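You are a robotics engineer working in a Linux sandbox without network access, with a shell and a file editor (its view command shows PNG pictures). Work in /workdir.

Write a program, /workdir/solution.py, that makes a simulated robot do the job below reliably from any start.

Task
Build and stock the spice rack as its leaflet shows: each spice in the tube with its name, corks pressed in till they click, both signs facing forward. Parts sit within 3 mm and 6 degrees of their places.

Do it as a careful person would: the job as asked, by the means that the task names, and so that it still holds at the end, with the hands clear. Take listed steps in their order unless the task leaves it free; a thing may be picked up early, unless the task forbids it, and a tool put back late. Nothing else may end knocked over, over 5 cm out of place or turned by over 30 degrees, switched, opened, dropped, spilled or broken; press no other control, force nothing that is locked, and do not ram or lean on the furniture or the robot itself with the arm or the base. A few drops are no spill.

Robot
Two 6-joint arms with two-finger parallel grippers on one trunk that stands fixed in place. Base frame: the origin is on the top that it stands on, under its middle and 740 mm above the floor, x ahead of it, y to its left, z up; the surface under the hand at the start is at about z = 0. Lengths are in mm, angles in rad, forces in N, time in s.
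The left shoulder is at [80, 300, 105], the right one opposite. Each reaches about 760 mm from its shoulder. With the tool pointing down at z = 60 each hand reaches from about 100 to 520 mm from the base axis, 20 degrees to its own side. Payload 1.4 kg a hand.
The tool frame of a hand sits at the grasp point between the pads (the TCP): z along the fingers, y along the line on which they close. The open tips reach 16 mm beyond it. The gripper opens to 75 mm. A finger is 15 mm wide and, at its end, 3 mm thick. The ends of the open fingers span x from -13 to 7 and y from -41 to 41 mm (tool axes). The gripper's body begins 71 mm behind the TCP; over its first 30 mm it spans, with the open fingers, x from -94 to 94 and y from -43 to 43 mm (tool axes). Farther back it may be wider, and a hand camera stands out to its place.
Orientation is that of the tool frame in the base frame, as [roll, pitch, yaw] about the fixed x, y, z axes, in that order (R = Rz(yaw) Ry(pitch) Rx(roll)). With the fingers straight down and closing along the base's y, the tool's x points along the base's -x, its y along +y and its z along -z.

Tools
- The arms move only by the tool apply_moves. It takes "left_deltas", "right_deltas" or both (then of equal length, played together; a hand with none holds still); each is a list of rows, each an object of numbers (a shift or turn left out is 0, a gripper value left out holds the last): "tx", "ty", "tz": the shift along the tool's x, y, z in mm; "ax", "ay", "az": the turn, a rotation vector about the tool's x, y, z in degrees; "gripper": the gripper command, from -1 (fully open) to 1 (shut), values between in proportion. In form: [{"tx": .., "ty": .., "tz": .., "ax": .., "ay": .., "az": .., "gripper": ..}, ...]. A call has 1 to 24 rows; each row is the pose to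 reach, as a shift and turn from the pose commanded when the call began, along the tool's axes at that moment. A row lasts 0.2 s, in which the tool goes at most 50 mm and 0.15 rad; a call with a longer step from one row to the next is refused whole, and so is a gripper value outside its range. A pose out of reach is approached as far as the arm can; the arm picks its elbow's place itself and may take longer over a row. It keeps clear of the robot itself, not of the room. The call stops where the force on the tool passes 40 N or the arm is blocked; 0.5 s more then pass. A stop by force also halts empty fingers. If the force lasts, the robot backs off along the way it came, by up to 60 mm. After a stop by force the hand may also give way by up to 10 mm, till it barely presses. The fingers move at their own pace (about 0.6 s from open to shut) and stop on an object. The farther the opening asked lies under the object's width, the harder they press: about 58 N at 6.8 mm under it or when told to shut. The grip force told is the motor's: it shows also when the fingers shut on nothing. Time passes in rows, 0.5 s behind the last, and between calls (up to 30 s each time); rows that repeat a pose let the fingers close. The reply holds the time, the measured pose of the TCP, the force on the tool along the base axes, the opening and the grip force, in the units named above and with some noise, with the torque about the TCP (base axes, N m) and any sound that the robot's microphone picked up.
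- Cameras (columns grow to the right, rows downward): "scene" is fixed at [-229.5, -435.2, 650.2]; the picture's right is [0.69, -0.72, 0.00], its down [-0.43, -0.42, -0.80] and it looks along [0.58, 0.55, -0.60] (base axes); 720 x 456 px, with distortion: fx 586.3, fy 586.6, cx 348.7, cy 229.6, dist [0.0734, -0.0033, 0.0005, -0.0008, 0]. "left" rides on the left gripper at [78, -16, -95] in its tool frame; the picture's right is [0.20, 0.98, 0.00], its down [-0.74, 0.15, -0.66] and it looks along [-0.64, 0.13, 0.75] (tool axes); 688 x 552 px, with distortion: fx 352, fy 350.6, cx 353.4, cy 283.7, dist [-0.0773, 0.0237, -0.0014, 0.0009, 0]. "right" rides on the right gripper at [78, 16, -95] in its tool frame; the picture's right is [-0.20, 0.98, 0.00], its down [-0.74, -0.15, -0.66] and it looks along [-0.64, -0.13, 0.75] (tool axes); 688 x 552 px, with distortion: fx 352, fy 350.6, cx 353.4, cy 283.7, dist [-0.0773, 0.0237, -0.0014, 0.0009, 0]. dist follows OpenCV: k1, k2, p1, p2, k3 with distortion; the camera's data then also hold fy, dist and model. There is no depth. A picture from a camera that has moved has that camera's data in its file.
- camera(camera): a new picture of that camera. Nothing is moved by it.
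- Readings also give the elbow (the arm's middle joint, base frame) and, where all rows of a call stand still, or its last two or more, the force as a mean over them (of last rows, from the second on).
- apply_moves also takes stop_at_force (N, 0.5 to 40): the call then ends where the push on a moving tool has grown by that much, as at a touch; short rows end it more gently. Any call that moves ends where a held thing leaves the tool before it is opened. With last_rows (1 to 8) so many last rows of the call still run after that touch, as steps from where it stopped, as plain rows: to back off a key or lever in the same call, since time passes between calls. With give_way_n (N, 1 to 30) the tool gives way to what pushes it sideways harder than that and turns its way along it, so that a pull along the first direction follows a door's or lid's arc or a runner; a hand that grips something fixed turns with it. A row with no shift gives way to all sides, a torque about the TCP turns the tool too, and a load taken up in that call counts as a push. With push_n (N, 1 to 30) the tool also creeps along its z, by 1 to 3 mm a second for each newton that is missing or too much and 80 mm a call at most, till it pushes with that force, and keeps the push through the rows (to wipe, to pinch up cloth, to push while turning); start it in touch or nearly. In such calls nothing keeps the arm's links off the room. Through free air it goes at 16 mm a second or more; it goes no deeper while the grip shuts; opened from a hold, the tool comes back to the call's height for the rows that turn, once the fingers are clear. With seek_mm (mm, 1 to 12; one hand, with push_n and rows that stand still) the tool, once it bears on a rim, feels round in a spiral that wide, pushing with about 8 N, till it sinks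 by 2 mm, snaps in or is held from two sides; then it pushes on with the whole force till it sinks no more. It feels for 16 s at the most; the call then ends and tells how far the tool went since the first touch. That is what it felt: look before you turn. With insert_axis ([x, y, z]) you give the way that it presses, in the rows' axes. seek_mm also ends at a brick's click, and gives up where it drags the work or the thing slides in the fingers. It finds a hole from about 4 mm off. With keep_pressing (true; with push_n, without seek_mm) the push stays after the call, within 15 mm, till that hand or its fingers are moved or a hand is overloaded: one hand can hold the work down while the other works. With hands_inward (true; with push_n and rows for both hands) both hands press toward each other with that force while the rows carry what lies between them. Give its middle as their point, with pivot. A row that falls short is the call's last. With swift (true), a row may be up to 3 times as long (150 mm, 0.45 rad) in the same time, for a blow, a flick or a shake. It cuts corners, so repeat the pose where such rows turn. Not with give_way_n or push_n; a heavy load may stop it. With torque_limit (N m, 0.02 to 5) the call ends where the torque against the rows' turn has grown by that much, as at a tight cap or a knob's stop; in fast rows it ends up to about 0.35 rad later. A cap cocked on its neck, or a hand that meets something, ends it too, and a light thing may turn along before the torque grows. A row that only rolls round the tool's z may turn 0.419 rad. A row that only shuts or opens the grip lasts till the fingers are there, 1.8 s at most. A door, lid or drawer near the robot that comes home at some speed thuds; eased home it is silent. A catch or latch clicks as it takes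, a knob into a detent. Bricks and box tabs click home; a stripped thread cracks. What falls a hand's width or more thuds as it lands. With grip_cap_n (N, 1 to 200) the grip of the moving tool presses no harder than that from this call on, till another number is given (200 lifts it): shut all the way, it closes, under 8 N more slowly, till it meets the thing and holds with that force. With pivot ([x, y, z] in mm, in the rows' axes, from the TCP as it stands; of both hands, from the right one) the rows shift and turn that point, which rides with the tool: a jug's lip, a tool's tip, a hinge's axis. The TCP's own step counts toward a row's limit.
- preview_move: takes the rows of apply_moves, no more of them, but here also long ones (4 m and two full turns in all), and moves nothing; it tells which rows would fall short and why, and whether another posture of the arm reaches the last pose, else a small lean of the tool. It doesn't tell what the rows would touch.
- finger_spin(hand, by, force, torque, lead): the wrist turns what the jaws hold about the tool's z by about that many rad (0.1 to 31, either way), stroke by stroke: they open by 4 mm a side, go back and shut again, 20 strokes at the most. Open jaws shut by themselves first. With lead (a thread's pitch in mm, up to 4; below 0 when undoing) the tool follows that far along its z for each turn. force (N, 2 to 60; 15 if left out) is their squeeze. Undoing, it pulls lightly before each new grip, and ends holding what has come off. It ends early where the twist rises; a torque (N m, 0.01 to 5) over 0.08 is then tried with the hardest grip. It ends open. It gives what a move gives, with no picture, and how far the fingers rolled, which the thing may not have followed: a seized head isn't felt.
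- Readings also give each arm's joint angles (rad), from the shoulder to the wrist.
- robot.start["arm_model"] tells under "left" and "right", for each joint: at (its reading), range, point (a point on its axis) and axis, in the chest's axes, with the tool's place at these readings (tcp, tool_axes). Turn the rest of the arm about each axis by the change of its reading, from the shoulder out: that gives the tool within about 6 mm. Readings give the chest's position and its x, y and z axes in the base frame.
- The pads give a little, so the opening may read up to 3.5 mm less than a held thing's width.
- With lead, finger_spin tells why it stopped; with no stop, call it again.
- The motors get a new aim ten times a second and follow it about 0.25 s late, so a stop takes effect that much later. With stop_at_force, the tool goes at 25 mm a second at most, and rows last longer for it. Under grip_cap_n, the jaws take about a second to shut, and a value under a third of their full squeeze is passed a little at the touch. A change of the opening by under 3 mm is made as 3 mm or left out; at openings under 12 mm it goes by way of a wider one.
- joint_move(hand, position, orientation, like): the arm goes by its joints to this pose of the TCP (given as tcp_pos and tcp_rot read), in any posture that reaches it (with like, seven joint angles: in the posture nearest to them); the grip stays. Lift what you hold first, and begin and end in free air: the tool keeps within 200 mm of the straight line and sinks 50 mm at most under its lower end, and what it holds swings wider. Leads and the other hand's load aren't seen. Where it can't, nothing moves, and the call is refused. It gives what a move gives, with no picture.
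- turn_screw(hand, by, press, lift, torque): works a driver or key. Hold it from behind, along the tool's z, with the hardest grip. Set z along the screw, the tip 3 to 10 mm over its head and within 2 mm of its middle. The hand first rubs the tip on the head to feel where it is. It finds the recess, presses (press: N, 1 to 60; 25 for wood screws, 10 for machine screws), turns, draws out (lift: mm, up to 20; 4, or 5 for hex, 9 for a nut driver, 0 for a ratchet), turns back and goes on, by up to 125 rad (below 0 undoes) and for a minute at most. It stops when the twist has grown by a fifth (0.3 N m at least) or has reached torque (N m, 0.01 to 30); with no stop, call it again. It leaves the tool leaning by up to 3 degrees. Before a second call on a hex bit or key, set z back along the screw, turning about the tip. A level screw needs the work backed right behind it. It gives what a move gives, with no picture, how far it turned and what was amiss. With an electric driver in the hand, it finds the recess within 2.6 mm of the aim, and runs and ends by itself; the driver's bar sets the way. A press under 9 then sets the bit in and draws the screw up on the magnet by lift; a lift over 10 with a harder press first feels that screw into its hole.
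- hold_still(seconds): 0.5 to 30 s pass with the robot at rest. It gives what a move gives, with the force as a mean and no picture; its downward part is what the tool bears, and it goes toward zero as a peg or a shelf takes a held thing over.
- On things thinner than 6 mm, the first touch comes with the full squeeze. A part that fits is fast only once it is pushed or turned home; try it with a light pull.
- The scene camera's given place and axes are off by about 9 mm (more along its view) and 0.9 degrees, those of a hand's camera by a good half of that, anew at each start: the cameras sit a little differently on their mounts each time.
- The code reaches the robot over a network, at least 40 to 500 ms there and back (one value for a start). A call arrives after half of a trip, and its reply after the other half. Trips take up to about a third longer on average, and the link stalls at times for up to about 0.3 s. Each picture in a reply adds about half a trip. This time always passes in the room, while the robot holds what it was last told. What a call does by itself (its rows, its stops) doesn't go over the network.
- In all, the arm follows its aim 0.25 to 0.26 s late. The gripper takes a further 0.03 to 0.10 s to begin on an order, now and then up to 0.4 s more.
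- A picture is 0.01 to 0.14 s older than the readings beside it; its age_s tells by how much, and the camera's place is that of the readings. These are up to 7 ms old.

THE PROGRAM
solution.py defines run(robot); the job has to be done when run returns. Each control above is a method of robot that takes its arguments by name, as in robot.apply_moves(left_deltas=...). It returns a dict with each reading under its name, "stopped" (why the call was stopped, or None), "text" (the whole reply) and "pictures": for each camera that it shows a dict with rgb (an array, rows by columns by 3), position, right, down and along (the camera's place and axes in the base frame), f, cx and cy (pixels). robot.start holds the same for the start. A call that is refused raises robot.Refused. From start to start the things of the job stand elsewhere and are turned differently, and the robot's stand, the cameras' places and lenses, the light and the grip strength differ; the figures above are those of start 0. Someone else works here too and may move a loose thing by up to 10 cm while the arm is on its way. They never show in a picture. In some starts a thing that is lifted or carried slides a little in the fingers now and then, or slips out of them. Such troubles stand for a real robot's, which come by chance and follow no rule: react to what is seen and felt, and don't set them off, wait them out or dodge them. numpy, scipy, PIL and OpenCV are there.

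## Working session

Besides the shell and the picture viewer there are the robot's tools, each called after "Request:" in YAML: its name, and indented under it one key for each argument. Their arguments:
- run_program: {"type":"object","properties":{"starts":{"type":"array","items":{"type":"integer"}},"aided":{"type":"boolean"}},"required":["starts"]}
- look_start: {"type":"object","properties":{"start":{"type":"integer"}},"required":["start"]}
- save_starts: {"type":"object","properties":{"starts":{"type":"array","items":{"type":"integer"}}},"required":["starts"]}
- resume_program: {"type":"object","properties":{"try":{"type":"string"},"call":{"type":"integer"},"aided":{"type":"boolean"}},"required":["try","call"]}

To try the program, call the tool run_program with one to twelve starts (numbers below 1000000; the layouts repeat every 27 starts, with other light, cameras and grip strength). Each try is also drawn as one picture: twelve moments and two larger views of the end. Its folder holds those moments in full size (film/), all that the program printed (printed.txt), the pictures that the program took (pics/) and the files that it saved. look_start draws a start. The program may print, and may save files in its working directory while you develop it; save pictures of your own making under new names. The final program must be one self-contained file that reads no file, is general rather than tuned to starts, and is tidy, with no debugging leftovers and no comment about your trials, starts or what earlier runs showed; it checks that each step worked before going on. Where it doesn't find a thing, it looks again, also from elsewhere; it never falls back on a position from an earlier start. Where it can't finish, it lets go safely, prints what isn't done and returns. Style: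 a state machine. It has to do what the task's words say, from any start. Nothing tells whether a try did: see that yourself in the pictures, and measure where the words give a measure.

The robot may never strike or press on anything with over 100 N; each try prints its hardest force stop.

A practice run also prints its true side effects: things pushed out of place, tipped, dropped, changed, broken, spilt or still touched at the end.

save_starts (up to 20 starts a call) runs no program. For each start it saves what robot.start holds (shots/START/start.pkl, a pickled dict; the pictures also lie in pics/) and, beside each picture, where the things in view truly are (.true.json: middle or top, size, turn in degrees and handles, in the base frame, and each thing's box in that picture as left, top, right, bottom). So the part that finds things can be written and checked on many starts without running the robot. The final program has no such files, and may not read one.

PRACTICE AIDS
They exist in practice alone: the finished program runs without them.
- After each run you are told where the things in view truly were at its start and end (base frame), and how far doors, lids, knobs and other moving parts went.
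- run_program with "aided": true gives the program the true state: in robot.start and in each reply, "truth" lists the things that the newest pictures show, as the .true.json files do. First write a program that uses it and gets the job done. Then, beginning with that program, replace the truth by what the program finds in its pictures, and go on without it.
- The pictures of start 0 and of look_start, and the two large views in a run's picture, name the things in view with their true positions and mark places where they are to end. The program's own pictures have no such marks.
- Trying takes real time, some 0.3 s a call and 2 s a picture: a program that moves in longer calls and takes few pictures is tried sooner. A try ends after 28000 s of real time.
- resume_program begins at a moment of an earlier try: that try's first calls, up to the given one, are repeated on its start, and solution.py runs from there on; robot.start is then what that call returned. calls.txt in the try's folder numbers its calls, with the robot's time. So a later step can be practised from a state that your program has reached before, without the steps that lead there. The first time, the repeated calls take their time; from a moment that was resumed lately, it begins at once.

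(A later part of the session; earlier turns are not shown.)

```bash
cd /workdir; cat lib/80_plan.py
```

```text
# ---------------------------------------------------------------------------------------------
# Planning
# ---------------------------------------------------------------------------------------------

ROOMY = 25.0
LINK_RADIUS = 38.0
HOVER = 7.0
CRUISE = 150.0
RELEASE_PLAY = 6.0
LOOSE_GAP = 14.0
AWKWARD = 9.0
PARKING_SWING = 50.0
JOINT_LEVER = np.array([450, 400, 400, 300, 300, 150])


@functools.cache
def fixtures():
    """The feet of the arms and the post between them."""
    feet = [Thing("arm foot", Shape([cylinder(90, 0, 150), box(72, 200, 0, 20)]), pose(None, shoulder(hand) * [1, 1, 0]))
            for hand in SIDE]
    return (*feet, Thing("post", Shape([cylinder(124, 0, 55), cylinder(80, 0, 400)]), pose(None, -12 * X)))


def parking(hand):
    return inverse(hand, polar_pose(hand, PARKING_SWING * SIDE[hand], 220, 260, 35))


@functools.cache
def other_arm(hand):
    """The room that the other arm takes up while it is parked."""
    frame = pose(rot_z(-PARKING_SWING * SIDE[hand] * DEG), shoulder(hand) * [1, -1, 0])
    return Thing("parked arm", Shape([box(530, 140, 150, 560, 65)]), frame)


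def clearance(points, things, limit=ROOMY):
    """How near the points come to the things, up to a limit."""
    low, high = points.min(0), points.max(0)
    for thing in things:
        middle = thing.middle()
        if math.dist(middle, np.minimum(np.maximum(middle, low), high)) < thing.shape.radius + limit:
            limit = min(limit, thing.shape.distance((points - thing.T[:3, 3]) @ thing.T[:3, :3]).min())
    return limit


class Posture:
    """Where an arm's hand, its links and its load are at given joint angles."""

    def __init__(self, arm, q, gap, load=None):
        self.q = q
        self.T = arm.calibration.tool(q)
        self.hand = apply(self.T, hand_cloud(arm.hand, round(gap)))
        self.points = self.hand if load is None else np.vstack([self.hand, apply(self.T, load)])
        self.joints = np.array([frame[:3, 3] for frame in links(arm.hand, q)[:5]])
        self.lowest = self.points[:, 2].min()
        self.neighbour = other_arm(arm.hand)

    def clearance(self, things):
        """How near they come to the things and to the table, which the fingertips may nearly touch."""
        things = (*things, self.neighbour)
        bones = np.vstack([np.linspace(*self.joints[2:4], 9), self.joints[4]])
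        tips = self.lowest + 8 * (self.lowest > -3)
        table = min(tips, self.hand[2 * len(FINGER_PIECES[0]):, 2].min(), bones[:, 2].min() - LINK_RADIUS)
        return min(clearance(self.points, things), clearance(bones, things, ROOMY + LINK_RADIUS) - LINK_RADIUS, table)

    def berth(self):
        """How near the hand and its load come to the axes of their own arm's foot and upper link."""
        foot, start, elbow = self.joints[:3]
        share = np.clip((self.points - start) @ (elbow - start) / UPPER_ARM ** 2, 0, 1)
        upper = norm(self.points - start - share[:, None] * (elbow - start)).min()
        return min(upper + 15, norm((self.points - foot)[self.points[:, 2] < 150, :2]).min(initial=math.inf))


def elbow_room(q):
    """How far the joints are from their ends, and the elbow from being stretched."""
    return min(joint_room(q), q[2] - 0.45)


def count_near(q, others):
    return sum(np.abs(q - other).max() < 5 * DEG for other in others)


def stroke_cost(arm, A, B, gap, things):
    """How awkward it is for the hand to go straight from one pose to another; without bound if it can't."""
    ends = []
    for P in (A, B):
        q = inverse(arm.hand, P)
        q = None if q is None or elbow_room(q) < -4 * DEG else arm.calibration.angles(P)
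        if q is None or elbow_room(q) < 1.5 * DEG or count_near(q, arm.barred):
            return math.inf
        ends.append(q)
    clear, berth = ROOMY, math.inf
    for q in np.linspace(*ends, 2 + int(norm(B[:3, 3] - A[:3, 3]) / 25)):
        posture = Posture(arm, q, gap)
        clear, berth = min(clear, posture.clearance(things)), min(berth, posture.berth())
        if clear < 1.5 or berth < 40:
            return math.inf
    return (3 * math.exp(-min(map(elbow_room, ends)) / (3 * DEG)) + 2 * max(0.0, 1.0 - ends[0][2])
            + 0.3 * np.abs(ends[0][4:]).sum() + 8 * math.exp(-clear / 5) + max(0.0, 100 - berth) / 12
            + 5 * sum(count_near(q, arm.shunned) for q in ends))


@dataclass
class Hold:
    """An arm with a grip on a part at a pose.

    The part comes and goes by rise, leaning by lean at the top; the empty hand comes and goes by way of back.
    nudge and cant put the part a little off the pose, in its own frame, while it is feeling for its seat.
    """
    arm: Arm
    grip: Grip
    T: np.ndarray
    rise: float
    lean: float = 0.0
    back: np.ndarray = None
    cost: float = math.inf
    nudge: tuple = (0.0, 0.0, 0.0)
    cant: float = 0.0

    def tool(self, height=0.0):
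        """The tool's pose while the part is so high over its place."""
        R = rot_x(self.lean * max(height, 0) / self.rise) @ rot_y(self.cant)
        return shifted(self.T @ pose(R, self.nudge), height * Z) @ self.grip.tool

    def part_pose(self):
        """Where the held part is now."""
        return self.arm.T @ inv(self.grip.tool)

    def height(self):
        """How high the held part is over its place."""
        return self.part_pose()[2, 3] - self.T[2, 3]

    def foot(self):
        """The foot of the held part, in tool axes."""
        return inv(self.grip.tool)[:3, 3]

    def outside(self):
        return shifted(self.tool(), self.back)

    def best_cant(self, most):
        """The greatest cant up to so much, either way, that the arm has room for."""
        def merit(cant):
            ends = [self.arm.calibration.angles(replace(self, cant=cant).tool(height)) for height in (5, self.rise)]
            return -math.inf if any(q is None for q in ends) else abs(cant) + min(*map(elbow_room, ends), 3 * DEG)

        return max(most * np.array([1, -1, 0.6, -0.6, 0.3, -0.3]), key=merit)

    def allowed(self):
        """Whether the robot agrees to those of its poses that lie near its own body."""
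        poses = (self.tool(), self.tool(self.rise), self.outside())
        postures = [Posture(self.arm, self.arm.angles(T), self.grip.opening) for T in poses]
        return all(self.arm.can_reach(p.q) for p in postures if p.berth() < 115 or clearance(p.hand, fixtures(), 45) < 45)

    def rate(self, opening, things):
        """Chooses the empty hand's way and sets the cost."""
        tool = self.tool()
        lift = stroke_cost(self.arm, tool, self.tool(self.rise), self.grip.width, things) + abs(self.lean) / (4 * DEG)
        for n, way in enumerate(self.grip.exits):
            back = tool[:3, :3] @ way
            if self.cost > lift + 0.5 * n and back[2] > -5:
                cost = max(lift, stroke_cost(self.arm, tool, shifted(tool, back), opening, things)) + 0.2 * n
                if cost < self.cost:
                    self.cost, self.back = cost, back


class Site:
    """A pose at which a part is taken or, given a rise, left. It knows the best hold for each arm and grip."""

    def __init__(self, part, T, things, rise=None):
        self.T, self.things = T, things
        self.placing = rise is not None
        self.rise = rise if self.placing else self.way_out(part.shape)
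        self.poses, self.leans = part.kind.alike(T), part.kind.leans
        self.holds = {}

    def way_out(self, shape):
        """How far a part has to be lifted to be free of what is around it."""
        heights = range(20, 130, 6)
        return next((h for h in heights if clearance(apply(self.T, shape.cloud) + h * Z, self.things) > 6), heights[0])

    def usable(self, pairs):
        return pairs

    def hold(self, arm, grip):
        if (arm, grip) not in self.holds:
            holds = [Hold(arm, grip, T, self.rise, lean) for T in self.poses for lean in self.leans]
            for hold in holds:
                hold.rate(grip.width + 2 * RELEASE_PLAY if self.placing else grip.opening, self.things)
            self.holds[arm, grip] = min(holds, key=lambda hold: hold.cost)
        return self.holds[arm, grip]


class InHand:
    """Stands in for the site of a part that is held already."""

    def __init__(self, hold):
        self.held = replace(hold, cost=0.0)

    def usable(self, pairs):
        """The present arm and grip, if they belong with these."""
        arm, grip = self.held.arm, self.held.grip
        belongs = any(other is arm and alike.tool[:3, 1] @ grip.tool[:3, 1] > 0.5 for other, alike in pairs)
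        return [(arm, grip)] if belongs else []

    def hold(self, *_):
        return self.held


@dataclass
class Leg:
    """One trip of a part in one grip."""
    pick: Hold
    place: Hold
    cost: float


def best_leg(start, end, pairs):
    """The best of the arms and grips to go from one site to another, or None."""
    best = None
    for arm, grip in sorted(start.usable(pairs), key=lambda pair: pair[1].cost):
        bound = best.cost if best else math.inf
        cost = grip.cost
        for site in (start, end):
            if cost < bound:
                cost += site.hold(arm, grip).cost
        if cost < bound:
            best = Leg(start.hold(arm, grip), end.hold(arm, grip), cost)
    return best


def stations(part, things, away_from=()):
    """Free sites on the table where a part can be put down; first those with room, and away from some points."""
    rng = np.random.default_rng(0)
    rests = part.kind.rests or (STANDING,)
    found = []
    for x, y in grid(range(140, 420, 28), range(-380, 620, 28)):
        T = pose(rot_z(rng.uniform(0, 2 * math.pi)), (x, y, 0)) @ rests[rng.integers(len(rests))]
        luck = rng.uniform(0, 25)
        if 170 < min(math.dist((x, y), shoulder(hand)[:2]) for hand in SIDE) < 420:
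            room = clearance(apply(T, part.shape.cloud), things, 60)
            apart = min([250] + [math.dist((x, y), point[:2]) for point in away_from])
            if room > 14:
                found.append((room + luck + 0.4 * apart, T))
    return [Site(part, T, things, 20) for _, T in sorted(found, key=lambda f: -f[0])[:90]]


def grip_families(arms, kind):
    """Sets of arms and grips that can follow one another. A part that can't stand alone stays between the fingers."""
    if kind.rests:
        return [list(itertools.product(arms, kind.grips))]
    return [[(arm, grip) for grip in kind.grips if side * grip.tool[1, 1] > 0] for arm in arms for side in (-1, 1)]


def regrip_way(old, new, things):
    """Joint angles that take loosened fingers from one hold on a standing sign to another; or None."""
    way = []
    for share in np.linspace(0, 1, 13)[1:]:
        tool = between(old.grip.tool, new.grip.tool, share)
        while palm_clearance(old.grip.shape, tool) < 8:
            tool = tool @ pose(None, -2 * Z)
        T = old.T @ tool
        if old.grip.shape.distance(apply(tool, 8 * Z)) > 0 or stroke_cost(old.arm, T, T, LOOSE_GAP, things) == math.inf:
            return None
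        way.append(old.arm.angles(T))
    return way


def trip_cost(legs):
    return sum(leg.cost for leg in legs) + sum(2 if stands_upright(leg.pick.T) else 5 for leg in legs[1:])


def plan_trip(arms, part, start, end, things):
    """The legs that take a part from one site to another, by way of the table if need be; or None."""
    direct = best_leg(start, end, list(itertools.product(arms, part.kind.grips)))
    if direct and direct.cost < AWKWARD:
        return [direct]

    def joined(*legs):
        fine = all(legs) and (part.kind.rests or all(regrip_way(a.place, b.pick, things) for a, b in zip(legs, legs[1:])))
        return [list(legs)] if fine else []

    trips = joined(direct)
    spots = stations(part, things)
    for pairs in grip_families(arms, part.kind):
        firsts, lasts = ([pair for pair in site.usable(pairs) if site.hold(*pair).cost < math.inf] for site in (start, end))
        reached, leading = [], []
        for n, station in enumerate(spots if firsts and lasts else ()):
            first, last = best_leg(start, station, firsts), best_leg(station, end, lasts)
            reached += [(first, station)] if first else []
            leading += [(last, station)] if last else []
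            trips += joined(first, last)
            if trips and n >= max(10, 8 * min(map(trip_cost, trips)) - 70):
                break
        for (first, one), (last, other) in itertools.product(reached[:6], leading[:6]) if not trips else ():
            trips += joined(first, best_leg(one, other, pairs), last)
    return min(trips, key=trip_cost, default=None)


def plan_aside(arms, part, start, things, away_from):
    """The one leg that puts a part down somewhere on the table, as a list; or None."""
    pairs = [pair for pair in start.usable(list(itertools.product(arms, part.kind.grips))) if start.hold(*pair).cost < math.inf]
    legs = (best_leg(start, station, pairs) for station in stations(part, things, away_from))
    legs = list(itertools.islice(filter(None, legs), 4))
    return [min(legs, key=lambda leg: leg.cost + 3 * (not stands_upright(leg.place.T)))] if legs else None


def raised(arm, q):
    """Joint angles at which the hand is higher than at q, nearer to its arm and leaning more."""
    T = arm.calibration.tool(q)
    out = rot_z(q[0]) @ X
    for step in grid([25, 60, 110, 170], [-60, 0, 22, 45, 100], [0, 14, 35]):
        yield arm.calibration.angles(drawn_back(T, out, *step))


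def overhead(arm, a, b):
    """Joint angles high over the table on the way from a to b."""
    for share, out, height, tilt in grid([0, 0.5, 1], [220, 300], [220, 300], [30, 55]):
        q = (a + share * (b - a)) / DEG
        yield arm.calibration.angles(polar_pose(arm.hand, q[0], out, height, tilt, q[5]))


def route(arm, goal, things, load=None):
    """Joint angles to go through, ending at the goal; or None. The way is as high and as roomy as can be had."""
    ends = [Posture(arm, q, arm.gap, load) for q in (arm.q, goal)]
    tight = [(end.clearance(things), end.berth()) for end in ends]

    def free(q, room, floor, slope):
        """Near its ends, the way may be as tight as they are."""
        posture = Posture(arm, q, arm.gap, load)
        berth = 95
        for end, (end_room, end_berth) in zip(ends, tight):
            away = posture.T[:3, 3] - end.T[:3, 3]
            room = min(room, end_room - 2 + 0.15 * norm(away))
            floor = min(floor, end.lowest - 4 + slope * norm(away[:2]))
            berth = min(berth, end_berth - 4 + 0.1 * norm(away))
        return posture.lowest >= floor and posture.berth() >= berth and posture.clearance(things) >= room

    def length(a, b):
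        return np.abs(b - a) @ JOINT_LEVER

    def open_between(a, b, *needs):
        n = math.ceil(length(a, b) / 25)
        return all(free(a + (b - a) * k / n, *needs) for k in sorted(range(1, n), key=lambda k: k % 4))

    vias = [q for q in (*raised(arm, arm.q), *raised(arm, goal), *overhead(arm, arm.q, goal))
            if q is not None and elbow_room(q) > 2 * DEG]
    for needs in ((20, CRUISE, 1.5), (9, CRUISE, 1.5), (20, 115, 0.4), (20, 0, 0), (9, 0, 0), (4, 0, 0)):
        nodes = [arm.q, goal] + [q for q in vias if free(q, *needs)]
        queue, done = [(0.0, 0.0, [0])], set()
        for _ in range(500):
            while queue and queue[0][2][-1] in done:
                heapq.heappop(queue)
            if not queue:
                break
            _, cost, way = heapq.heappop(queue)
            here = nodes[way[-1]]
            if len(way) > 1 and not open_between(nodes[way[-2]], here, *needs):
                continue
            if way[-1] == 1:
                return [nodes[n] for n in way[1:]]
            done.add(way[-1])
            for n, there in enumerate(nodes):
                so_far = cost + length(here, there) + 60
                heapq.heappush(queue, (so_far + 1.3 * length(there, goal) + 60 * (n != 1), so_far, way + [n]))
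    return None


@functools.cache
def lookouts(hand):
    """Joint angles from which an arm can look down on the table."""
    tried = np.random.default_rng(0).uniform((-105, 150, 170, 0, -110, -35), (105, 540, 330, 70, 110, 35), (2000, 6))
    found = (inverse(hand, polar_pose(hand, *numbers)) for numbers in tried)
    return [q for q in found if q is not None and elbow_room(q) > 5 * DEG]


def view_worth(picture, points, things=()):
    """How well a picture shows each point, from 0 to 1."""
    return in_sight(picture, points, things) * np.clip(1.8 - norm(points - picture.T[:3, 3]) / 330, 0, 1)


def choose_lookouts(arms, points, weights, things, count, load=None):
    """Arms and joint angles from which the weighted points are best seen, in a handy order."""
    options = [(arm, q) for arm in arms for q in lookouts(arm.hand)]
    worth = np.array([view_worth(arm.view(q), points) for arm, q in options])
    checked, chosen = set(), []
    while len(chosen) < count and (gain := worth @ weights).max() > 0:
        n = gain.argmax()
        arm, q = options[n]
        if n in checked:
            chosen.append((arm, q))
            weights = weights * (1 - 0.5 * worth[n])
            worth[n] = 0
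        else:
            checked.add(n)
            posture = Posture(arm, q, arm.gap, load)
            free = posture.lowest > CRUISE and posture.berth() > 115 and posture.clearance(things) >= ROOMY
            worth[n] = view_worth(arm.view(q), points, things) if free else 0
    return sorted(chosen, key=lambda option: (option[0].hand, option[1][0]))
```

```bash
cd /workdir; cat lib/60_parts.py; cat src/wrap.py
```

```text
# ---------------------------------------------------------------------------------------------
# The parts of the job
# ---------------------------------------------------------------------------------------------

STANDING = np.eye(4)


@dataclass(eq=False)
class Grip:
    """A way to hold a part: the tool's pose in the part's frame."""
    shape: Shape
    tool: np.ndarray
    width: float
    opening: float
    cost: float
    give: float = 4.5
    exit_angles: tuple = (0, 30, -30, 60, -60, 85, -85)

    def fits(self, gap):
        """Whether the shut fingers stand as far apart as they would on the part."""
        return self.holds(gap) and self.width - self.give < gap < self.width + 2.5

    def holds(self, gap):
        """Whether there is anything between the shut fingers."""
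        return gap > min(self.width / 3, 4)

    def as_taken(self, tool):
        """The grip that comes of shutting at this pose: the pads centre the part and square it up."""
        x, _, z, _, tilt, _ = untwist(inv(self.tool) @ tool)
        return replace(self, tool=self.tool @ twist([x, 0, z, 0, tilt, 0]))

    def exits(self):
        """The straight moves that take the fingers off the part, in tool axes."""
        found = []
        for way in (rot_y(angle * DEG) @ -Z for angle in self.exit_angles):
            for distance in range(40, 125, 5):
                tool = self.tool @ pose(None, distance * way)
                if palm_clearance(self.shape, tool) < 8:
                    break
                if self.shape.distance(apply(tool, np.vstack(FINGER_PIECES[:2]))).min() > 10:
                    found.append(distance * way)
                    break
        return found


def make_grip(shape, point, heading, tilt, width, cost, floor=-math.inf, play=9.0, depth=14.0):
    """A grip on a point that lies so deep between the fingers, which reach no lower than floor."""
    R = rot_z(heading * DEG) @ rot_y(math.pi - tilt * DEG)
    T = pose(R, point - R @ [-2, 0, 16 - depth])
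    T[2, 3] += max(0.0, floor - apply(T, FINGER_PIECES[0])[:, 2].min())
    return Grip(shape, T, width, min(OPEN, width + 2 * play), cost)


def leaning_grips(shape, point, heading, tilts, best_tilt, width, **options):
    return [make_grip(shape, point, heading, tilt, width, abs(tilt - best_tilt) / 25, **options) for tilt in tilts]


def fallen(shape):
    """The pose of a thing that has fallen over about its y."""
    return pose(rot_y(90 * DEG), (-shape.height / 2, 0, shape.solids[0].half[0]))


def fallen_grips(shape, height, width):
    """Grips on a fallen thing at so far from its foot. Those that lean towards its top can stand it up again."""
    rest = fallen(shape)
    grips = (make_grip(shape, apply(rest, height * Z), heading, tilt * side, width, 2.5 + abs(tilt - 28) / 25, 0, depth=8)
             for (heading, side), tilt in itertools.product(((0, -1), (180, 1)), range(0, 43, 7)))
    return [replace(grip, tool=inv(rest) @ grip.tool) for grip in grips]


def palm_clearance(shape, tool):
    """How near the palm comes to a part between the fingers."""
    return shape.distance(apply(tool, PALM_SECTION)).min()


def header_grips():
    """Grips by the faces, from above or from a side, each with the fingers as far in as the palm allows."""
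    grips = []
    for heading, tilt, off in itertools.product((0, 180), range(-60, 101, 10), (0, 15, 30)):
        places = ((side * off, 0, z) for z in range(95, 165, 5) for side in (1, -1))
        tried = (make_grip(HEADER, p, heading, tilt, 3, off / 15 + abs(tilt) / 40, play=11) for p in places)
        grips += itertools.islice((grip for grip in tried if palm_clearance(HEADER, grip.tool) > 10), 1)
    return grips


@dataclass(eq=False)
class Kind:
    """How a sort of part is handled."""
    shape: Shape
    grips: list
    turns: int                      # in how many turns about its z it looks alike
    entry: float = 0.0              # how far over its seat it meets the rim
    pushes: tuple = ()              # the forces that are tried to seat it
    drop: float = 0.0               # how far over its seat it is let go
    squeeze: float = 200.0          # the most that it bears
    rests: tuple = (STANDING,)      # the poses in which it can stay on the table
    reversible: bool = False        # whether its two ends are alike
    leans: tuple = (0.0,)           # how it may lean on its way into a slot or out of one
    cant: float = 0.0               # by how much one corner is lowered to find a slot
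    sweep: float = 0.0              # how far that corner is moved to find the slot's end
    doubt: float = 4.0              # how far over its seat it may seem to be when it is home
    tint_play: float = 0.35         # how far off its tint may look

    def alike(self, T):
        poses = [T @ pose(rot_z(2 * math.pi * k / self.turns)) for k in range(self.turns)]
        if self.reversible and abs(T[2, 2]) < 0.7:
            poses += [P @ pose(rot_x(math.pi), self.shape.height * Z) for P in poses]
        return poses


def rolling_kind(shape, grips, height, **options):
    """The kind of a round part, which is taken so far from its foot if it has fallen over."""
    return Kind(shape, grips + fallen_grips(shape, height, grips[0].width), 24, rests=(STANDING, fallen(shape)), **options)


def stick_kind(shape):
    floor = shape.height - 20
    grips = leaning_grips(shape, (floor + 12) * Z, 0, range(0, 71, 7), 20, 12, floor=floor, play=11)
    return rolling_kind(shape, grips, floor + 9, entry=101, drop=104 - floor, reversible=True)


def base_grips():
    """Grips on a wall between two sockets, with a finger in each."""
    grips = (make_grip(BASE, (x, side * (tilt / 6 - 2.5), 15), 90 * side, tilt, 33, abs(tilt) / 10, 12.5, play=7, depth=2)
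             for x, side, tilt in itertools.product((-26, 26), (-1, 1), (-8, 0, 8)))
    return [replace(grip, give=11, exit_angles=(0,)) for grip in grips]


BASE_KIND = Kind(BASE, base_grips(), 1)
UPRIGHT_KIND = Kind(UPRIGHT, leaning_grips(UPRIGHT, 48 * Z, 90, range(0, 50, 7), 20, 12, floor=20, play=10)
                    + fallen_grips(UPRIGHT, 49, 46), 2, 11, (12,), rests=(STANDING, fallen(UPRIGHT)), reversible=True)
RAIL_KIND = Kind(RAIL, leaning_grips(RAIL, 6 * Z, 0, range(-14, 43, 7), 5, 48, floor=2, play=11, depth=7), 2, 12, (12,))
TUBE_KIND = rolling_kind(TUBE, leaning_grips(TUBE, 91 * Z, 0, range(0, 71, 7), 20, 28, floor=77), 90,
                         entry=72, pushes=(5,), tint_play=0.55)
CORK_KIND = rolling_kind(CORK, leaning_grips(CORK, 19 * Z, 0, range(0, 50, 7), 14, 30, floor=11.5, depth=7), 18,
                         entry=10.5, pushes=(12, 20, 26, 32), tint_play=0.2)
BARK_KIND, PODS_KIND, STALK_KIND = map(stick_kind, (BARK, PODS, STALK))
PRICE_KIND = Kind(PRICE, leaning_grips(PRICE, (0, -5, 31), 90, range(40, 61, 5), 50, 60, floor=18), 1, 12, (3,),
                  squeeze=10, rests=(), cant=6 * DEG, sweep=2)
HEADER_KIND = Kind(HEADER, header_grips(), 1, 12, (4,), rests=(), leans=(0.0, 5 * DEG, -5 * DEG),
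                   cant=6 * DEG, sweep=5, doubt=6)


@dataclass(eq=False)
class Thing:
    name: str
    shape: Shape
    T: np.ndarray = None
    last_pose: np.ndarray = None
    last_place: np.ndarray = None

    def middle(self):
        return apply(self.T, self.shape.middle)

    def holds(self, T):
        """Whether a thing at that pose has its foot in this one."""
        return self.T is not None and self.shape.distance(apply(inv(self.T), T[:3, 3])) < 0

    def lose(self):
        self.last_place, self.last_pose, self.T = self.middle(), self.T, None


class Part(Thing):
    """A part of the kit. Its seat is given in the frame of the base, and its host is the part that it goes into.

    It is put in once the hand has seated it, and fitted once it has also been seen there.
    """

    def __init__(self, name, kind, step, tint, seat=ORIGIN, host=None):
        super().__init__(name, kind.shape)
        self.kind, self.step, self.tint, self.host = kind, step, np.array(tint), host
        self.seat = pose(None, seat)
        self.put_in = self.fitted = False


class Stand(Thing):
    """A block in which parts wait. It has places for them by their steps."""

    def __init__(self, name, shape, places):
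        super().__init__(name, shape)
        self.places = places


def kit():
    """The parts, with their steps in the leaflet and their tints."""
    base = Part("rack base", BASE_KIND, 1, (-0.54, -0.94))
    uprights = [Part(f"{side} upright", UPRIGHT_KIND, 2, (-0.50, -1.01), (x, 0, 11), base)
                for side, x in (("left", -MORTISE_X), ("right", MORTISE_X))]
    rail = Part("top rail", RAIL_KIND, 3, (-0.39, -0.76), (0, 0, 70), base)
    bands = {"red": (-0.64, -1.01), "blue": (0.03, 0.21), "green": (0.08, -0.47)}
    tubes = [Part(f"{colour} tube", TUBE_KIND, 4, tint, (x, 0, 10), rail) for (colour, tint), x in zip(bands.items(), SOCKET_X)]
    sticks = (("cinnamon", BARK_KIND, (-0.51, -0.97)), ("vanilla", PODS_KIND, (-0.29, -0.69)), ("lemongrass", STALK_KIND, (-0.11, -0.76)))
    spices = [Part(name, kind, 5, tint, tube.seat[:3, 3] + 4 * Z, tube) for (name, kind, tint), tube in zip(sticks, tubes)]
    corks = [Part(f"cork of the {tube.name}", CORK_KIND, 6, (-0.31, -0.76), tube.seat[:3, 3] + 94.5 * Z, tube) for tube in tubes]
    signs = [Part("price sign", PRICE_KIND, 7, (-0.28, -0.90), (0, -SLOT_Y, 10), base),
             Part("header sign", HEADER_KIND, 7.5, (-0.17, -0.42), (0, SLOT_Y, 10), base)]
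    return [base, *uprights, rail, *tubes, *spices, *corks, *signs]


def stands():
    return [Stand("card stand", CARD_STAND, {2: [(-28, -5, 6), (28, -5, 6)], 7: [(0, -72, 5)], 7.5: [(0, 69, 5)]}),
            Stand("filling stand", FILLING_STAND, {step: [(x, y, 5) for y in (-90, 0, 90)] for step, x in ((4, -30), (5, 30))})]


# ======================= dev wrapper =======================
import re, pickle, time, os, traceback, sys, resource
np.set_printoptions(precision=1,suppress=True,linewidth=200)
LOGF=open('trace.txt','w');TRUTH={};NC=[0];ST={'t':0,'n':0};t00=time.time()
def L(*a): print(*[np.round(x,2) if isinstance(x,(float,np.floating)) else x for x in a],file=LOGF,flush=True)
def err(T,G): return np.r_[T[:3,3]-G[:3,3],np.degrees(turn_vector(T[:3,:3]@G[:3,:3].T))]
class Rec:
    def __init__(s,r): s.r=r; s.start=r.start; s.Refused=r.Refused
    def __getattr__(s,n):
        def f(**k):
            NC[0]+=1
            try: o=getattr(s.r,n)(**k)
            except s.Refused as e: L('   REFUSED',n,e);raise
            if 't' in o: ST['t']=o['t']
            if o.get('stopped'): L('   STOPPED',NC[0],o['stopped'])
            if o.get('heard'): L('   heard',NC[0],o['heard'],sys._getframe(3).f_locals.get('force',''))
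            if 'short by' in o.get('text','') and (n!='preview_move' or 'no clear' in o['text']): L('   short',n,NC[0],re.search('.{0,60}short by.{0,60}',o['text'])[0])
            if n=='camera':
                ST['n']+=1;ST['truth']=o.get('truth')
                pickle.dump({k:v for k,v in o['pictures'][k['camera']].items() if k!='rgb'}|{'truth':o.get('truth')},open('pd/%03d.pkl'%NC[0],'wb'))
            return o
        return f
_locate=locate;_widely=locate_widely;QUIET=[False];SHOT=[0]
def locate(pictures,shape,T,spread,others,slacks=(),frame=None):
    R,f=_locate(pictures,shape,T,spread,others,slacks,frame);f.spread=spread
    if sys._getframe(1).f_code.co_name not in('locate_widely','<genexpr>'): mark(pictures,shape,R,f,others,sys._getframe(1))
    return R,f
def locate_widely(picture,shape,T,spreads,others,frame,slacks=(6,3)):
    R,f=_widely(picture,shape,T,spreads,others,frame,slacks);mark([picture],shape,R,f,others,sys._getframe(1));return R,f
def mark(pictures,shape,R,f,others,fr):
    if QUIET[0]: return
    who=fr.f_code.co_name
    L('    %-12s sup %.2f n %3d'%(who+(':'+fr.f_locals['part'].name if who=='judge' else ''),f.support,f.count),f.x*f.spread*[1,1,1,57.3,57.3,57.3],'w%g'%f.spread[0])
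    for p in pictures[-1:]:
        if not hasattr(p,'marks'): p.marks=[]
        p.marks.append(p.project(apply(R,visible_edges(p,shape,R,others)[:,:3])))
_picture=Arm.picture
def flush_marks(arm):
    p=arm.last_picture
    if p is not None and hasattr(p,'marks'):
        im=p.rgb[...,::-1].copy()
        for uv,c in zip(p.marks,itertools.cycle([(0,255,0),(255,0,255),(0,255,255),(255,255,0)])):
            for u,v in uv: cv2.circle(im,(int(u*16),int(v*16)),10,c,-1,cv2.LINE_AA,4)
        cv2.imwrite('mk/%03d.jpg'%p.call,im[::-1,::-1]);del p.marks
def picture(arm):
    flush_marks(arm);p=_picture(arm);p.call=NC[0]
    pickle.dump((arm.hand,arm.gap),open('pd/%03d.gap'%NC[0],'wb'))
    if not QUIET[0]: L('   pic',NC[0])
    return p
Arm.picture=picture
class Abort(BaseException): pass
LIMIT=[10,1100]
def wrap_state(name):
    f=getattr(Job,name)
    def g(self):
        if ST.get('tr',0)>LIMIT[0] or NC[0]>LIMIT[1] or os.path.exists('/workdir/STOP'): raise Abort('dev limit')
        QUIET[0]=name in('survey','search','wake')
        if name not in('choose','insert','withdraw','press'): L(name.upper(),'#%d t%d r%d'%(NC[0],ST['t'],time.time()-t00),getattr(self.wanted if name=='search' else self.part,'name',''),
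           *([self.part.T[:3,3]] if name=='reach' else [self.pecks] if name=='aim' else []))
        if name=='choose':
            pickle.dump(([(a.calibration.__dict__,a.q,a.aim,a.bias) for a in self.arms],[(t.T,getattr(t,'fitted',0),t.last_place) for t in self.bench.parts+self.bench.stands],[(t.shape.solids[0].centre,t.shape.solids[0].half,t.T) for t in self.bench.scenery[3:]]),open('pd/%03d.state'%NC[0],'wb'))
        try: return f(self)
        except (Trouble,self.arm.robot.Refused) as e: L('  TROUBLE',e);ST['tr']=ST.get('tr',0)+1;raise
        except Exception as e: L('  TROUBLE BUG',traceback.format_exc());raise Abort(traceback.format_exc()[-400:])
    setattr(Job,name,g)
for s in State:
    if s is not State.DONE: wrap_state(s.name.lower())
def after(cls,name,say):
    f=getattr(cls,name)
    def g(self,*a,**k):
        r=f(self,*a,**k);say(self,r,*a,**k);return r
    setattr(cls,name,g)
def rel(j): return err(j.hold.part_pose(),j.hold.T)
after(Job,'sink',lambda j,r,h,*a:L('   sink',h,r,rel(j),np.array(j.hold.nudge)[:2]))
after(Bench,'tube_sway',lambda b,r,*a:L('   sway',r))
after(Bench,'locate_sign',lambda b,r,p,s,T:(L('   lean',sys._getframe(2).f_code.co_name[:3],round(-apply(inv(T)@r[0],85*Z)[1],1)),mark([p],s.shape,*r,b.things(s),sys._getframe(2))))
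after(Job,'press',lambda j,r:L('   pressed',rel(j)))
after(Arm,'open_to',lambda a,r,g:sys._getframe(2).f_code.co_name=='balance' and L('   balanced',rel(sys._getframe(2).f_locals['self'])))
after(Arm,'shut',lambda a,r,s:L('   gap',a.gap))
after(Bench,'assign',lambda b,r,ps,ss:ps and L('   sightings',ps[0].name,' '.join('%d@%d,%d,%d(%d,%d)'%(100*s.support,*s.T[:3,3],*(100*s.tint)) for s in ss)))
after(Job,'plan',lambda j,r,p,*a,**k:L('   plan',p.name,'NONE' if not r else '|'.join('%s%d(%.1f,%.1f)'%(l.pick.arm.hand[0],math.degrees(math.acos(-l.place.tool()[2,2])),l.pick.cost,l.place.cost) for l in r),'cpu%d'%time.process_time()))
_follow=Arm.follow
def follow(arm,way,pace=.8):
    _follow(arm,way,pace)
    e=np.degrees(arm.q-arm.aim)
    if np.abs(e).max()>1.5: L('   follow lag',e)
Arm.follow=follow
NAMES={'rack base':'rack base','rack upright':'upright','top rail':'rail','red-labelled tube':'red tube','blue-labelled tube':'blue tube','green-labelled tube':'green tube','long cinnamon bark':'cinnamon','vanilla pod bundle':'vanilla','lemongrass stalk':'lemongrass','cork stopper':'cork','header sign':'header sign','price sign':'price sign'}
def run(robot):
    for d in('pd','mk'): os.makedirs(d,exist_ok=True)
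    robot=Rec(robot);job=Job(robot)
    if "HOOK" in globals():
        try: HOOK(job)
        except SystemExit: return
    try: job.run()
    except Abort as e: print('ABORT',e)
    for a in job.arms: flush_marks(a)
    L('END t%d r%d cpu%d mem%d calls%d'%(ST['t'],time.time()-t00,time.process_time(),resource.getrusage(0).ru_maxrss/1024,NC[0]))
```

```bash
cd /workdir; ls runs/024_start63; grep -v -E "^    [a-z_]+ +sup|   pic" runs/024_start63/trace.txt | grep -n -i -E "rail" | head -20; wc -l runs/024_start63/trace.txt
```

```text
calls.txt
film
film.png
mk
pd
pics
printed.txt
solution.py
trace.txt
3:   sightings top rail 71@172,275,1(-40,-74)
38:   plan top rail l13(5.8,0.6) cpu56
39:REACH #159 t431 r459 top rail [173.  274.4   1.4]
42:RECOVER #161 t440 r461 top rail
56:   plan top rail NONE cpu59
57:   plan top rail NONE cpu59
58:   plan top rail NONE cpu60
59:   plan top rail NONE cpu60
60:   plan top rail NONE cpu61
61:   plan top rail NONE cpu61
62:SEARCH #175 t441 r470 top rail
63:   sightings top rail 46@173,282,2(-44,-74)
65:   plan top rail NONE cpu66
66:   plan top rail NONE cpu67
67:   plan top rail NONE cpu67
68:   plan top rail NONE cpu67
69:   plan top rail NONE cpu68
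70:   plan top rail NONE cpu68
71:SEARCH #190 t476 r492 top rail
72:   sightings top rail 
936 runs/024_start63/trace.txt
```

```bash
cd /workdir; sed -n 1,330p runs/024_start63/trace.txt | grep -v -E "   pic" | cut -c1-170 | awk 'NR<=20 || NR>=30' | head -230; cat runs/024_start63/printed.txt | cut -c1-250
```

```text
WAKE #0 t0 r0 
SURVEY #20 t26 r20 
   sightings top rail 71@172,275,1(-40,-74)
   sightings header sign 61@452,65,6(-16,-36)
   sightings left upright 74@378,37,7(-56,-103) 63@377,93,7(-52,-101)
   sightings price sign 80@311,65,7(-30,-86)
   sightings cinnamon 78@428,450,4(-54,-96) 69@248,451,4(-10,-75) 65@338,450,4(-32,-69)
   sightings red tube 76@142,441,0(-52,-80) 70@151,556,1(-1,10) 69@520,504,0(31,-33)
   sightings cork of the red tube 53@180,50,1(-32,-80) 52@160,-82,1(-30,-71)
SEARCH #72 t136 r297 cork of the green tube
   sightings cork of the green tube 59@247,-5,0(-29,-67)
   plan left upright l27(1.4,0.3) cpu50
REACH #85 t193 r339 left upright [378.6  37.    7.7]
    spot         sup 0.72 n 119 [0.1 0.5 1.7 0.1 0.1 1.5] w2.5
GRASP #90 t209 r345 left upright
    spot         sup 0.72 n 118 [-0.1 -0.3  0.5  0.1  0.2 -0.6] w1.5
   gap 11.1
    look_at_grip sup 0.63 n  53 [-0.9  0.  -0.3  0.1  0.   0. ] w2.5
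CARRY #99 t228 r356 left upright
AIM #100 t234 r360 left upright 0
    locate_holder sup 0.87 n 192 [ 0.5 -0.1  0.2 -0.2  0.3  0.2] w2.5
   sink 5.0 True [-2.4  0.2  6.4 -0.2  0.1  0.1] [ 0.1 -1.3]
   sink -2 True [-2.5  0.8  1.2 -0.1  0.1  0.1] [ 0.1 -1.3]
    look_at_grip sup 0.69 n  47 [-1.   0.1  0.3 -0.1 -0.1 -0. ] w2.5
    locate_holder sup 0.86 n 187 [ 0.5 -1.2  0.4 -0.2  0.2  0.2] w2.5
   pressed [-2.3  1.   1.3  0.1 -0.   0.4]
RELEASE #123 t332 r411 left upright
CHECK #125 t336 r413 left upright
    locate_holder sup 0.77 n 345 [ 0.   2.1  0.9 -0.2  0.3  0.1] w2.5
    judge:left upright sup 0.68 n  98 [ 0.   0.2 -0.  -0.4 -0.2  0. ] w1
   plan right upright l27(0.4,0.2) cpu53
REACH #126 t336 r414 right upright [377.9  93.5   7.3]
    spot         sup 0.72 n 119 [ 0.7  0.2  1.6 -0.1  0.1  1.4] w2.5
GRASP #129 t342 r416 right upright
    spot         sup 0.67 n 117 [ 0.5  0.2  0.1 -0.2 -0.2 -0.7] w1.5
   gap 11.1
    look_at_grip sup 0.63 n  53 [-0.7  0.1  0.2 -0.1 -0.2  0. ] w2.5
CARRY #139 t367 r424 right upright
AIM #140 t371 r426 right upright 0
    look_at_grip sup 0.65 n  53 [-0.  -0.1  0.1 -0.1 -0.1 -0.2] w2.5
    locate_holder sup 0.79 n 276 [ 0.6  2.   1.8 -0.1  0.2  0.2] w2.5
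    look_at_grip sup 0.57 n  53 [-0.   0.2  0.1 -0.  -0.   0. ] w2.5
    locate_holder sup 0.80 n 274 [ 0.8  0.8  1.8 -0.1  0.1  0.3] w2.5
   sink 5.0 True [ 1.7 -0.6  6.  -0.1 -0.  -0.2] [0. 0.]
   sink -2 True [ 1.6 -1.1 -0.1 -0.2 -0.3 -0.2] [0. 0.]
    look_at_grip sup 0.64 n  46 [-1.1 -0.  -0.3  0.1 -0.  -0.1] w2.5
    locate_holder sup 0.80 n 239 [ 0.2  0.6  1.5 -0.1  0.2  0.2] w2.5
   pressed [ 2.4 -1.5  0.7 -0.1 -0.3 -0.2]
RELEASE #153 t427 r455 right upright
CHECK #155 t431 r457 right upright
    locate_holder sup 0.72 n 456 [ 0.2  0.   1.6 -0.   0.1 -0.1] w2.5
    judge:right upright sup 0.65 n 114 [ 0.5  0.2  0.3 -0.9 -0.4  0. ] w1
   plan top rail l13(5.8,0.6) cpu56
REACH #159 t431 r459 top rail [173.  274.4   1.4]
   short apply_moves 161 m can: row 24 (row 24: the arm would meet the robot's body; short by 25.0 mm and 0.0 rad)
  TROUBLE the left arm didn't get through: it fell short
RECOVER #161 t440 r461 top rail
   short preview_move 163  2, 3, 4, 5, 6 (row 1: the arm would meet the robot's body; short by 22.0 mm and 0.506 rad; no clear posture reaches the last po
   short preview_move 164  2, 3, 4, 5, 6 (row 1: the arm would meet the robot's body; short by 22.0 mm and 0.506 rad; no clear posture reaches the last po
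   short preview_move 165  2, 3, 4, 5, 6 (row 1: the arm would meet the robot's body; short by 13.0 mm and 0.035 rad; no clear posture reaches the last po
   short preview_move 166  2, 3, 4, 5, 6 (row 1: the arm would meet the robot's body; short by 13.0 mm and 0.017 rad; no clear posture reaches the last po
   short preview_move 167  2, 3, 4, 5, 6 (row 1: the arm would meet the robot's body; short by 13.0 mm and 0.052 rad; no clear posture reaches the last po
   short preview_move 168  2, 3, 4, 5, 6 (row 1: the arm would meet the robot's body; short by 24.0 mm and 0.506 rad; no clear posture reaches the last po
   short preview_move 169  2, 3, 4, 5, 6 (row 1: the arm would meet the robot's body; short by 23.0 mm and 0.506 rad; no clear posture reaches the last po
   short preview_move 170  2, 3, 4, 5, 6 (row 1: the arm would meet the robot's body; short by 15.0 mm and 0.087 rad; no clear posture reaches the last po
   short preview_move 171  2, 3, 4, 5, 6 (row 1: the arm would meet the robot's body; short by 21.0 mm and 0.506 rad; no clear posture reaches the last po
   short preview_move 172  2, 3, 4, 5, 6 (row 1: the arm would meet the robot's body; short by 13.0 mm and 0.0 rad; no clear posture reaches the last pose
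   short preview_move 173  2, 3, 4, 5, 6 (row 1: the arm would meet the robot's body; short by 21.0 mm and 0.506 rad; no clear posture reaches the last po
   short preview_move 174  2, 3, 4, 5, 6 (row 1: the arm would meet the robot's body; short by 16.0 mm and 0.105 rad; no clear posture reaches the last po
   short preview_move 175  2, 3, 4, 5, 6 (row 1: the arm would meet the robot's body; short by 22.0 mm and 0.541 rad; no clear posture reaches the last po
   plan top rail NONE cpu59
   plan top rail NONE cpu59
   plan top rail NONE cpu60
   plan top rail NONE cpu60
   plan top rail NONE cpu61
   plan top rail NONE cpu61
SEARCH #175 t441 r470 top rail
   sightings top rail 46@173,282,2(-44,-74)
   short preview_move 190 l short: row 6 (row 6: the arm would meet the robot's body; short by 29.0 mm and 0.087 rad; no clear posture reaches the last po
   plan top rail NONE cpu66
   plan top rail NONE cpu67
   plan top rail NONE cpu67
   plan top rail NONE cpu67
   plan top rail NONE cpu68
   plan top rail NONE cpu68
SEARCH #190 t476 r492 top rail
   sightings top rail 
SEARCH #204 t511 r511 top rail
   sightings top rail 45@185,324,1(-32,-63)
   short preview_move 219 l short: row 6 (row 6: the arm would meet the robot's body; short by 19.0 mm and 0.035 rad; no clear posture reaches the last po
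   short preview_move 220 l short: row 6 (row 6: the arm would meet the robot's body; short by 5.0 mm and 0.017 rad; no clear posture reaches the last pos
   short preview_move 221 l short: row 6 (row 6: the arm would meet the robot's body; short by 26.0 mm and 0.035 rad; no clear posture reaches the last po
   short preview_move 222 l short: row 6 (row 6: the arm would meet the robot's body; short by 29.0 mm and 0.262 rad; no clear posture reaches the last po
   short preview_move 223 l short: row 6 (row 6: the arm would meet the robot's body; short by 29.0 mm and 0.279 rad; no clear posture reaches the last po
   short preview_move 224 l short: row 6 (row 6: the arm would meet the robot's body; short by 27.0 mm and 0.279 rad; no clear posture reaches the last po
   short preview_move 225 l short: row 6 (row 6: the arm would meet the robot's body; short by 20.0 mm and 0.262 rad; no clear posture reaches the last po
   short preview_move 226 l short: row 6 (row 6: the arm would meet the robot's body; short by 30.0 mm and 0.052 rad; no clear posture reaches the last po
   short preview_move 227 l short: row 6 (row 6: the arm would meet the robot's body; short by 30.0 mm and 0.105 rad; no clear posture reaches the last po
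   short preview_move 228 l short: row 6 (row 6: the arm would meet the robot's body; short by 24.0 mm and 0.122 rad; no clear posture reaches the last po
   plan top rail NONE cpu84
   plan top rail l14(2.6,0.6) cpu84
   plan red tube l21(0.4,0.1) cpu86
REACH #232 t547 r539 red tube [142.4 441.8   0.9]
    spot         sup 0.79 n 201 [-0.9 -0.5  0.7  0.   0.4  0. ] w2.5
GRASP #237 t569 r543 red tube
    spot         sup 0.80 n 201 [-0.3 -0.1  0.1  0.1  0.1  0. ] w1.5
   gap 26.6
    look_at_grip sup 0.83 n 156 [ 0.1  0.1  0.4 -0.4 -0.2  0.1] w2.5
CARRY #246 t588 r551 red tube
SET_DOWN #247 t594 r553 red tube
    look_at_grip sup 0.81 n 156 [ 0.1 -0.1 -0.2 -0.1 -0.   0. ] w2.5
   sink -15 False [ 0.8  2.1 -1.2  0.5 -0.3 -0. ] [0. 0.]
RELEASE #253 t622 r567 red tube
CHECK #255 t625 r568 red tube
   plan top rail l14(2.6,0.6) cpu87
REACH #258 t625 r568 top rail [185.4 324.6   1.6]
    spot         sup 0.53 n 186 [-1.2 -2.2  1.  -0.1  0.  -0.1] w2.5
GRASP #261 t631 r570 top rail
    spot         sup 0.47 n 191 [-0.1  0.8  0.4 -0.  -0.   0.2] w1.5
   gap 47.0
    look_at_grip sup 0.43 n 175 [-1.5  0.1  1.3 -0.  -0.1  0.2] w2.5
CARRY #271 t656 r579 top rail
AIM #273 t667 r586 top rail 0
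    look_at_grip sup 0.51 n 172 [ 0.4 -0.2 -0.4  0.1  0.9 -0.3] w2.5
    locate_holder sup 0.90 n  45 [ 0.2 -0.1  0.4 -0.   0.  -0.2] w2.5
    look_at_grip sup 0.54 n 170 [-0.3  0.1  0.3  0.1  0.7 -0.2] w2.5
    locate_holder sup 0.87 n  28 [ 0.3 -0.1  0.1 -0.   0.  -0.2] w2.5
   sink 6.0 True [ 1.2  3.7 10.7  0.9 -0.8  0.1] [0. 0.]
AIM #281 t697 r602 top rail 1
    look_at_grip sup 0.54 n 172 [ 0.   0.  -0.1  0.1  0.2 -0.1] w2.5
    locate_holder sup 0.86 n  26 [ 0.6 -0.2  0.  -0.   0.  -0.2] w2.5
    look_at_grip sup 0.50 n 173 [-0.2  0.1  0.4  0.   0.6 -0.1] w2.5
    locate_holder sup 0.81 n  34 [ 0.3 -0.1  0.  -0.   0.  -0.2] w2.5
   sink 6.0 False [ 2.   5.  11.   1.1 -0.8  0.1] [-1.3 -0.2]
AIM #290 t733 r618 top rail 2
    look_at_grip sup 0.46 n 173 [-0.2  0.2  0.4  0.   0.6 -0.2] w2.5
    locate_holder sup 0.89 n  26 [ 0.2 -0.1  0.1 -0.   0.  -0.1] w2.5
    look_at_grip sup 0.42 n 175 [-0.2  0.2  0.5  0.   0.6 -0.1] w2.5
    locate_holder sup 0.80 n  35 [ 0.1 -0.   0.  -0.   0.  -0.1] w2.5
   sink 6.0 False [ 1.8  3.1 11.5  1.2 -0.8  0.2] [1.3 0.2]
AIM #299 t769 r635 top rail 3
    look_at_grip sup 0.48 n 173 [ 0.1 -0.1 -0.3  0.  -0.1  0. ] w2.5
    locate_holder sup 0.89 n  28 [ 0.6 -0.2  0.1 -0.   0.  -0.2] w2.5
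    look_at_grip sup 0.49 n 175 [-0.4  0.3  1.1  0.   0.9 -0.3] w2.5
    locate_holder sup 0.83 n  34 [ 0.1 -0.   0.  -0.   0.  -0.1] w2.5
REPLAN #302 t775 r640 top rail
   plan top rail l9(0.0,0.6) cpu91
CARRY #302 t775 r640 top rail
AIM #303 t777 r640 top rail 0
    look_at_grip sup 0.45 n 174 [-0.1  0.   0.1  0.   0.3 -0.1] w2.5
    locate_holder sup 0.90 n  28 [-0.   0.   0.1 -0.   0.  -0. ] w2.5
    look_at_grip sup 0.44 n 175 [-0.4  0.1  1.2  0.   1.1 -0.1] w2.5
    locate_holder sup 0.90 n  27 [ 0.5 -0.2  0.1 -0.   0.  -0.1] w2.5
   sink 6.0 False [ 2.4  4.  11.7  1.2 -1.1  0.1] [0. 0.]
AIM #310 t801 r652 top rail 1
    look_at_grip sup 0.45 n 174 [ 0.1 -0.  -0.8  0.1 -0.4 -0. ] w2.5
    locate_holder sup 0.92 n  28 [ 0.2 -0.1  0.1 -0.   0.  -0.2] w2.5
    look_at_grip sup 0.42 n 175 [-0.2  0.1  0.7  0.   0.5 -0.1] w2.5
    locate_holder sup 0.90 n  28 [ 0.1 -0.   0.  -0.   0.  -0.1] w2.5
   sink 6.0 False [ 2.7  5.3 11.8  1.3 -1.   0.1] [-1.3 -0.2]
AIM #320 t843 r673 top rail 2
    look_at_grip sup 0.46 n 174 [ 0.3 -0.1 -1.1  0.  -0.7  0.2] w2.5
    locate_holder sup 0.93 n  27 [ 0.  -0.   0.  -0.   0.  -0.1] w2.5
    look_at_grip sup 0.46 n 174 [ 0.2 -0.  -0.5  0.1 -0.5  0. ] w2.5
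    locate_holder sup 0.89 n  27 [ 0.4 -0.1  0.1 -0.   0.  -0.1] w2.5
   sink 6.0 False [ 2.7  2.5 12.4  1.2 -1.  -0.1] [1.3 0.2]
AIM #328 t873 r689 top rail 3
    look_at_grip sup 0.43 n 175 [ 0.1 -0.  -0.2  0.  -0.3  0.1] w2.5
    locate_holder sup 0.91 n  27 [ 0.5 -0.2  0.1 -0.   0.  -0.1] w2.5
    look_at_grip sup 0.47 n 175 [-0.4  0.2  1.1  0.   1.  -0.2] w2.5
    locate_holder sup 0.89 n  27 [ 0.  -0.   0.2  0.   0.  -0. ] w2.5
   sink 6.0 False [ 2.4  6.2 12.5  0.9 -1.   0.2] [-2.6 -0.5]
AIM #337 t909 r706 top rail 4
    look_at_grip sup 0.42 n 174 [-0.2  0.1  0.7  0.1  0.5 -0.1] w2.5
    locate_holder sup 0.93 n  27 [ 0.1 -0.   0.  -0.   0.  -0.1] w2.5
    look_at_grip sup 0.45 n 175 [-0.1  0.1  0.1  0.1  0.1 -0.1] w2.5
    locate_holder sup 0.75 n  37 [-0.   0.   0.1 -0.   0.  -0.1] w2.5
   sink 6.0 False [ 1.2  0.3 12.5  1.  -0.8  0.1] [2.6 0.4]
AIM #346 t945 r726 top rail 5
    look_at_grip sup 0.48 n 175 [-0.1  0.1  0.1  0.   0.5 -0.1] w2.5
    locate_holder sup 0.93 n  28 [ 0.2 -0.1 -0.  -0.   0.  -0.2] w2.5
    look_at_grip sup 0.40 n 175 [ 0.2 -0.1 -0.8 -0.  -0.4  0.1] w2.5
    locate_holder sup 0.80 n  36 [ 0.4 -0.1  0.  -0.   0.  -0.2] w2.5
   sink 6.0 False [ 3.3  4.3 12.4  1.3 -1.  -0.2] [-0.2  1.3]
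AIM #356 t986 r746 top rail 6
    look_at_grip sup 0.45 n 174 [ 0.  -0.1 -0.1 -0.   0.1  0.1] w2.5
    locate_holder sup 0.82 n  36 [ 0.1 -0.   0.1 -0.   0.  -0.1] w2.5
    look_at_grip sup 0.44 n 175 [-0.1  0.   0.6  0.   0.3 -0.1] w2.5
    locate_holder sup 0.91 n  47 [ 0.  -0.  -1.7 -0.1  0.  -0. ] w2.5
   sink 6.0 False [ 0.3  4.7 13.4  1.1 -0.9  0.1] [ 0.2 -1.3]
AIM #366 t1027 r767 top rail 7
    look_at_grip sup 0.47 n 175 [ 0.1  0.1 -0.3 -0.   0.  -0.1] w2.5
    locate_holder sup 0.89 n  28 [ 0.4 -0.1 -0.1 -0.  -0.  -0.2] w2.5
    look_at_grip sup 0.47 n 174 [-0.2  0.1  0.6  0.   0.6 -0.1] w2.5
    locate_holder sup 0.76 n  33 [ 0.5 -0.2  0.1 -0.   0.  -0.1] w2.5
   sink 6.0 False [ 3.7  4.7 12.1  1.  -1.   0.1] [-1.5  1.1]
AIM #374 t1058 r784 top rail 8
    look_at_grip sup 0.44 n 175 [ 0.1 -0.  -0.6 -0.  -0.2  0. ] w2.5
    locate_holder sup 0.81 n  38 [ 0.2 -0.1  0.  -0.   0.  -0.1] w2.5
    look_at_grip sup 0.44 n 174 [ 0.1 -0.2 -0.4  0.1 -0.3  0.2] w2.5
    locate_holder sup 0.89 n  28 [ 0.3 -0.1  0.1 -0.   0.  -0.1] w2.5
   sink 6.0 False [ 0.2  3.6 11.8  1.1 -0.7  0.1] [ 1.5 -1.1]
AIM #383 t1093 r805 top rail 9
    look_at_grip sup 0.47 n 175 [-0.1  0.   0.1  0.   0.4 -0. ] w2.5
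    locate_holder sup 0.97 n  18 [ 0.1 -0.  -0.  -0.   0.  -0.1] w2.5
    look_at_grip sup 0.43 n 175 [-0.1  0.   0.1 -0.   0.4 -0. ] w2.5
    locate_holder sup 0.85 n  48 [ 0.5 -0.3  0.1 -0.   0.  -0.1] w2.5
   sink 6.0 False [ 0.5  4.9 11.8  1.1 -0.8  0.1] [-1.  -1.5]
AIM #393 t1135 r828 top rail 10
    look_at_grip sup 0.41 n 175 [-0.   0.1  0.1  0.1  0.2 -0.1] w2.5
    locate_holder sup 0.91 n  35 [ 0.  -0.  -1.2 -0.1  0.   0. ] w2.5
    look_at_grip sup 0.42 n 174 [-0.   0.1 -0.1  0.   0.1 -0.1] w2.5
    locate_holder sup 0.78 n  37 [ 0.8 -0.3 -0.  -0.  -0.  -0.2] w2.5
   sink 6.0 True [ 2.9  1.8 10.5  1.  -1.   0.2] [1.1 1.5]
AIM #402 t1171 r848 top rail 11
    look_at_grip sup 0.44 n 175 [-0.3  0.   0.  -0.   0.9  0.2] w2.5
    locate_holder sup 0.75 n  41 [ 0.4 -0.2  0.1 -0.   0.  -0.1] w2.5
REPLAN #403 t1171 r849 top rail
   plan top rail l5(0.0,0.6) cpu98
CARRY #403 t1171 r849 top rail
AIM #404 t1173 r850 top rail 0
    look_at_grip sup 0.47 n 175 [ 0.1 -0.1 -0.2  0.   0.   0.1] w2.5
    locate_holder sup 0.83 n  38 [-0.4  0.1  0.1  0.   0.  -0. ] w2.5
    look_at_grip sup 0.43 n 174 [ 0.4 -0.2 -0.9  0.  -0.5  0.1] w2.5
    locate_holder sup 0.82 n  37 [-0.2  0.1  0.  -0.   0.  -0. ] w2.5
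   sink 6.0 False [ 1.7  3.8 11.5  1.2 -0.8  0.1] [0. 0.]
AIM #413 t1209 r868 top rail 1
    look_at_grip sup 0.46 n 173 [ 0.  -0.   0.   0.1  0.1 -0. ] w2.5
    locate_holder sup 0.94 n  28 [-0.3  0.1  0.1 -0.   0.  -0.1] w2.5
    look_at_grip sup 0.44 n 172 [ 0.2 -0.2 -0.8  0.1 -0.7  0.2] w2.5
cork of the green tube: found
left upright: in place
right upright: in place
REACH: the left arm didn't get through: it fell short
top rail: found
top rail: not found
top rail: found
AIM: the top rail doesn't go in
AIM: the top rail doesn't go in
top rail: in place
AIM: the rack isn't where it was
rack base: found
ABORT dev limit
```

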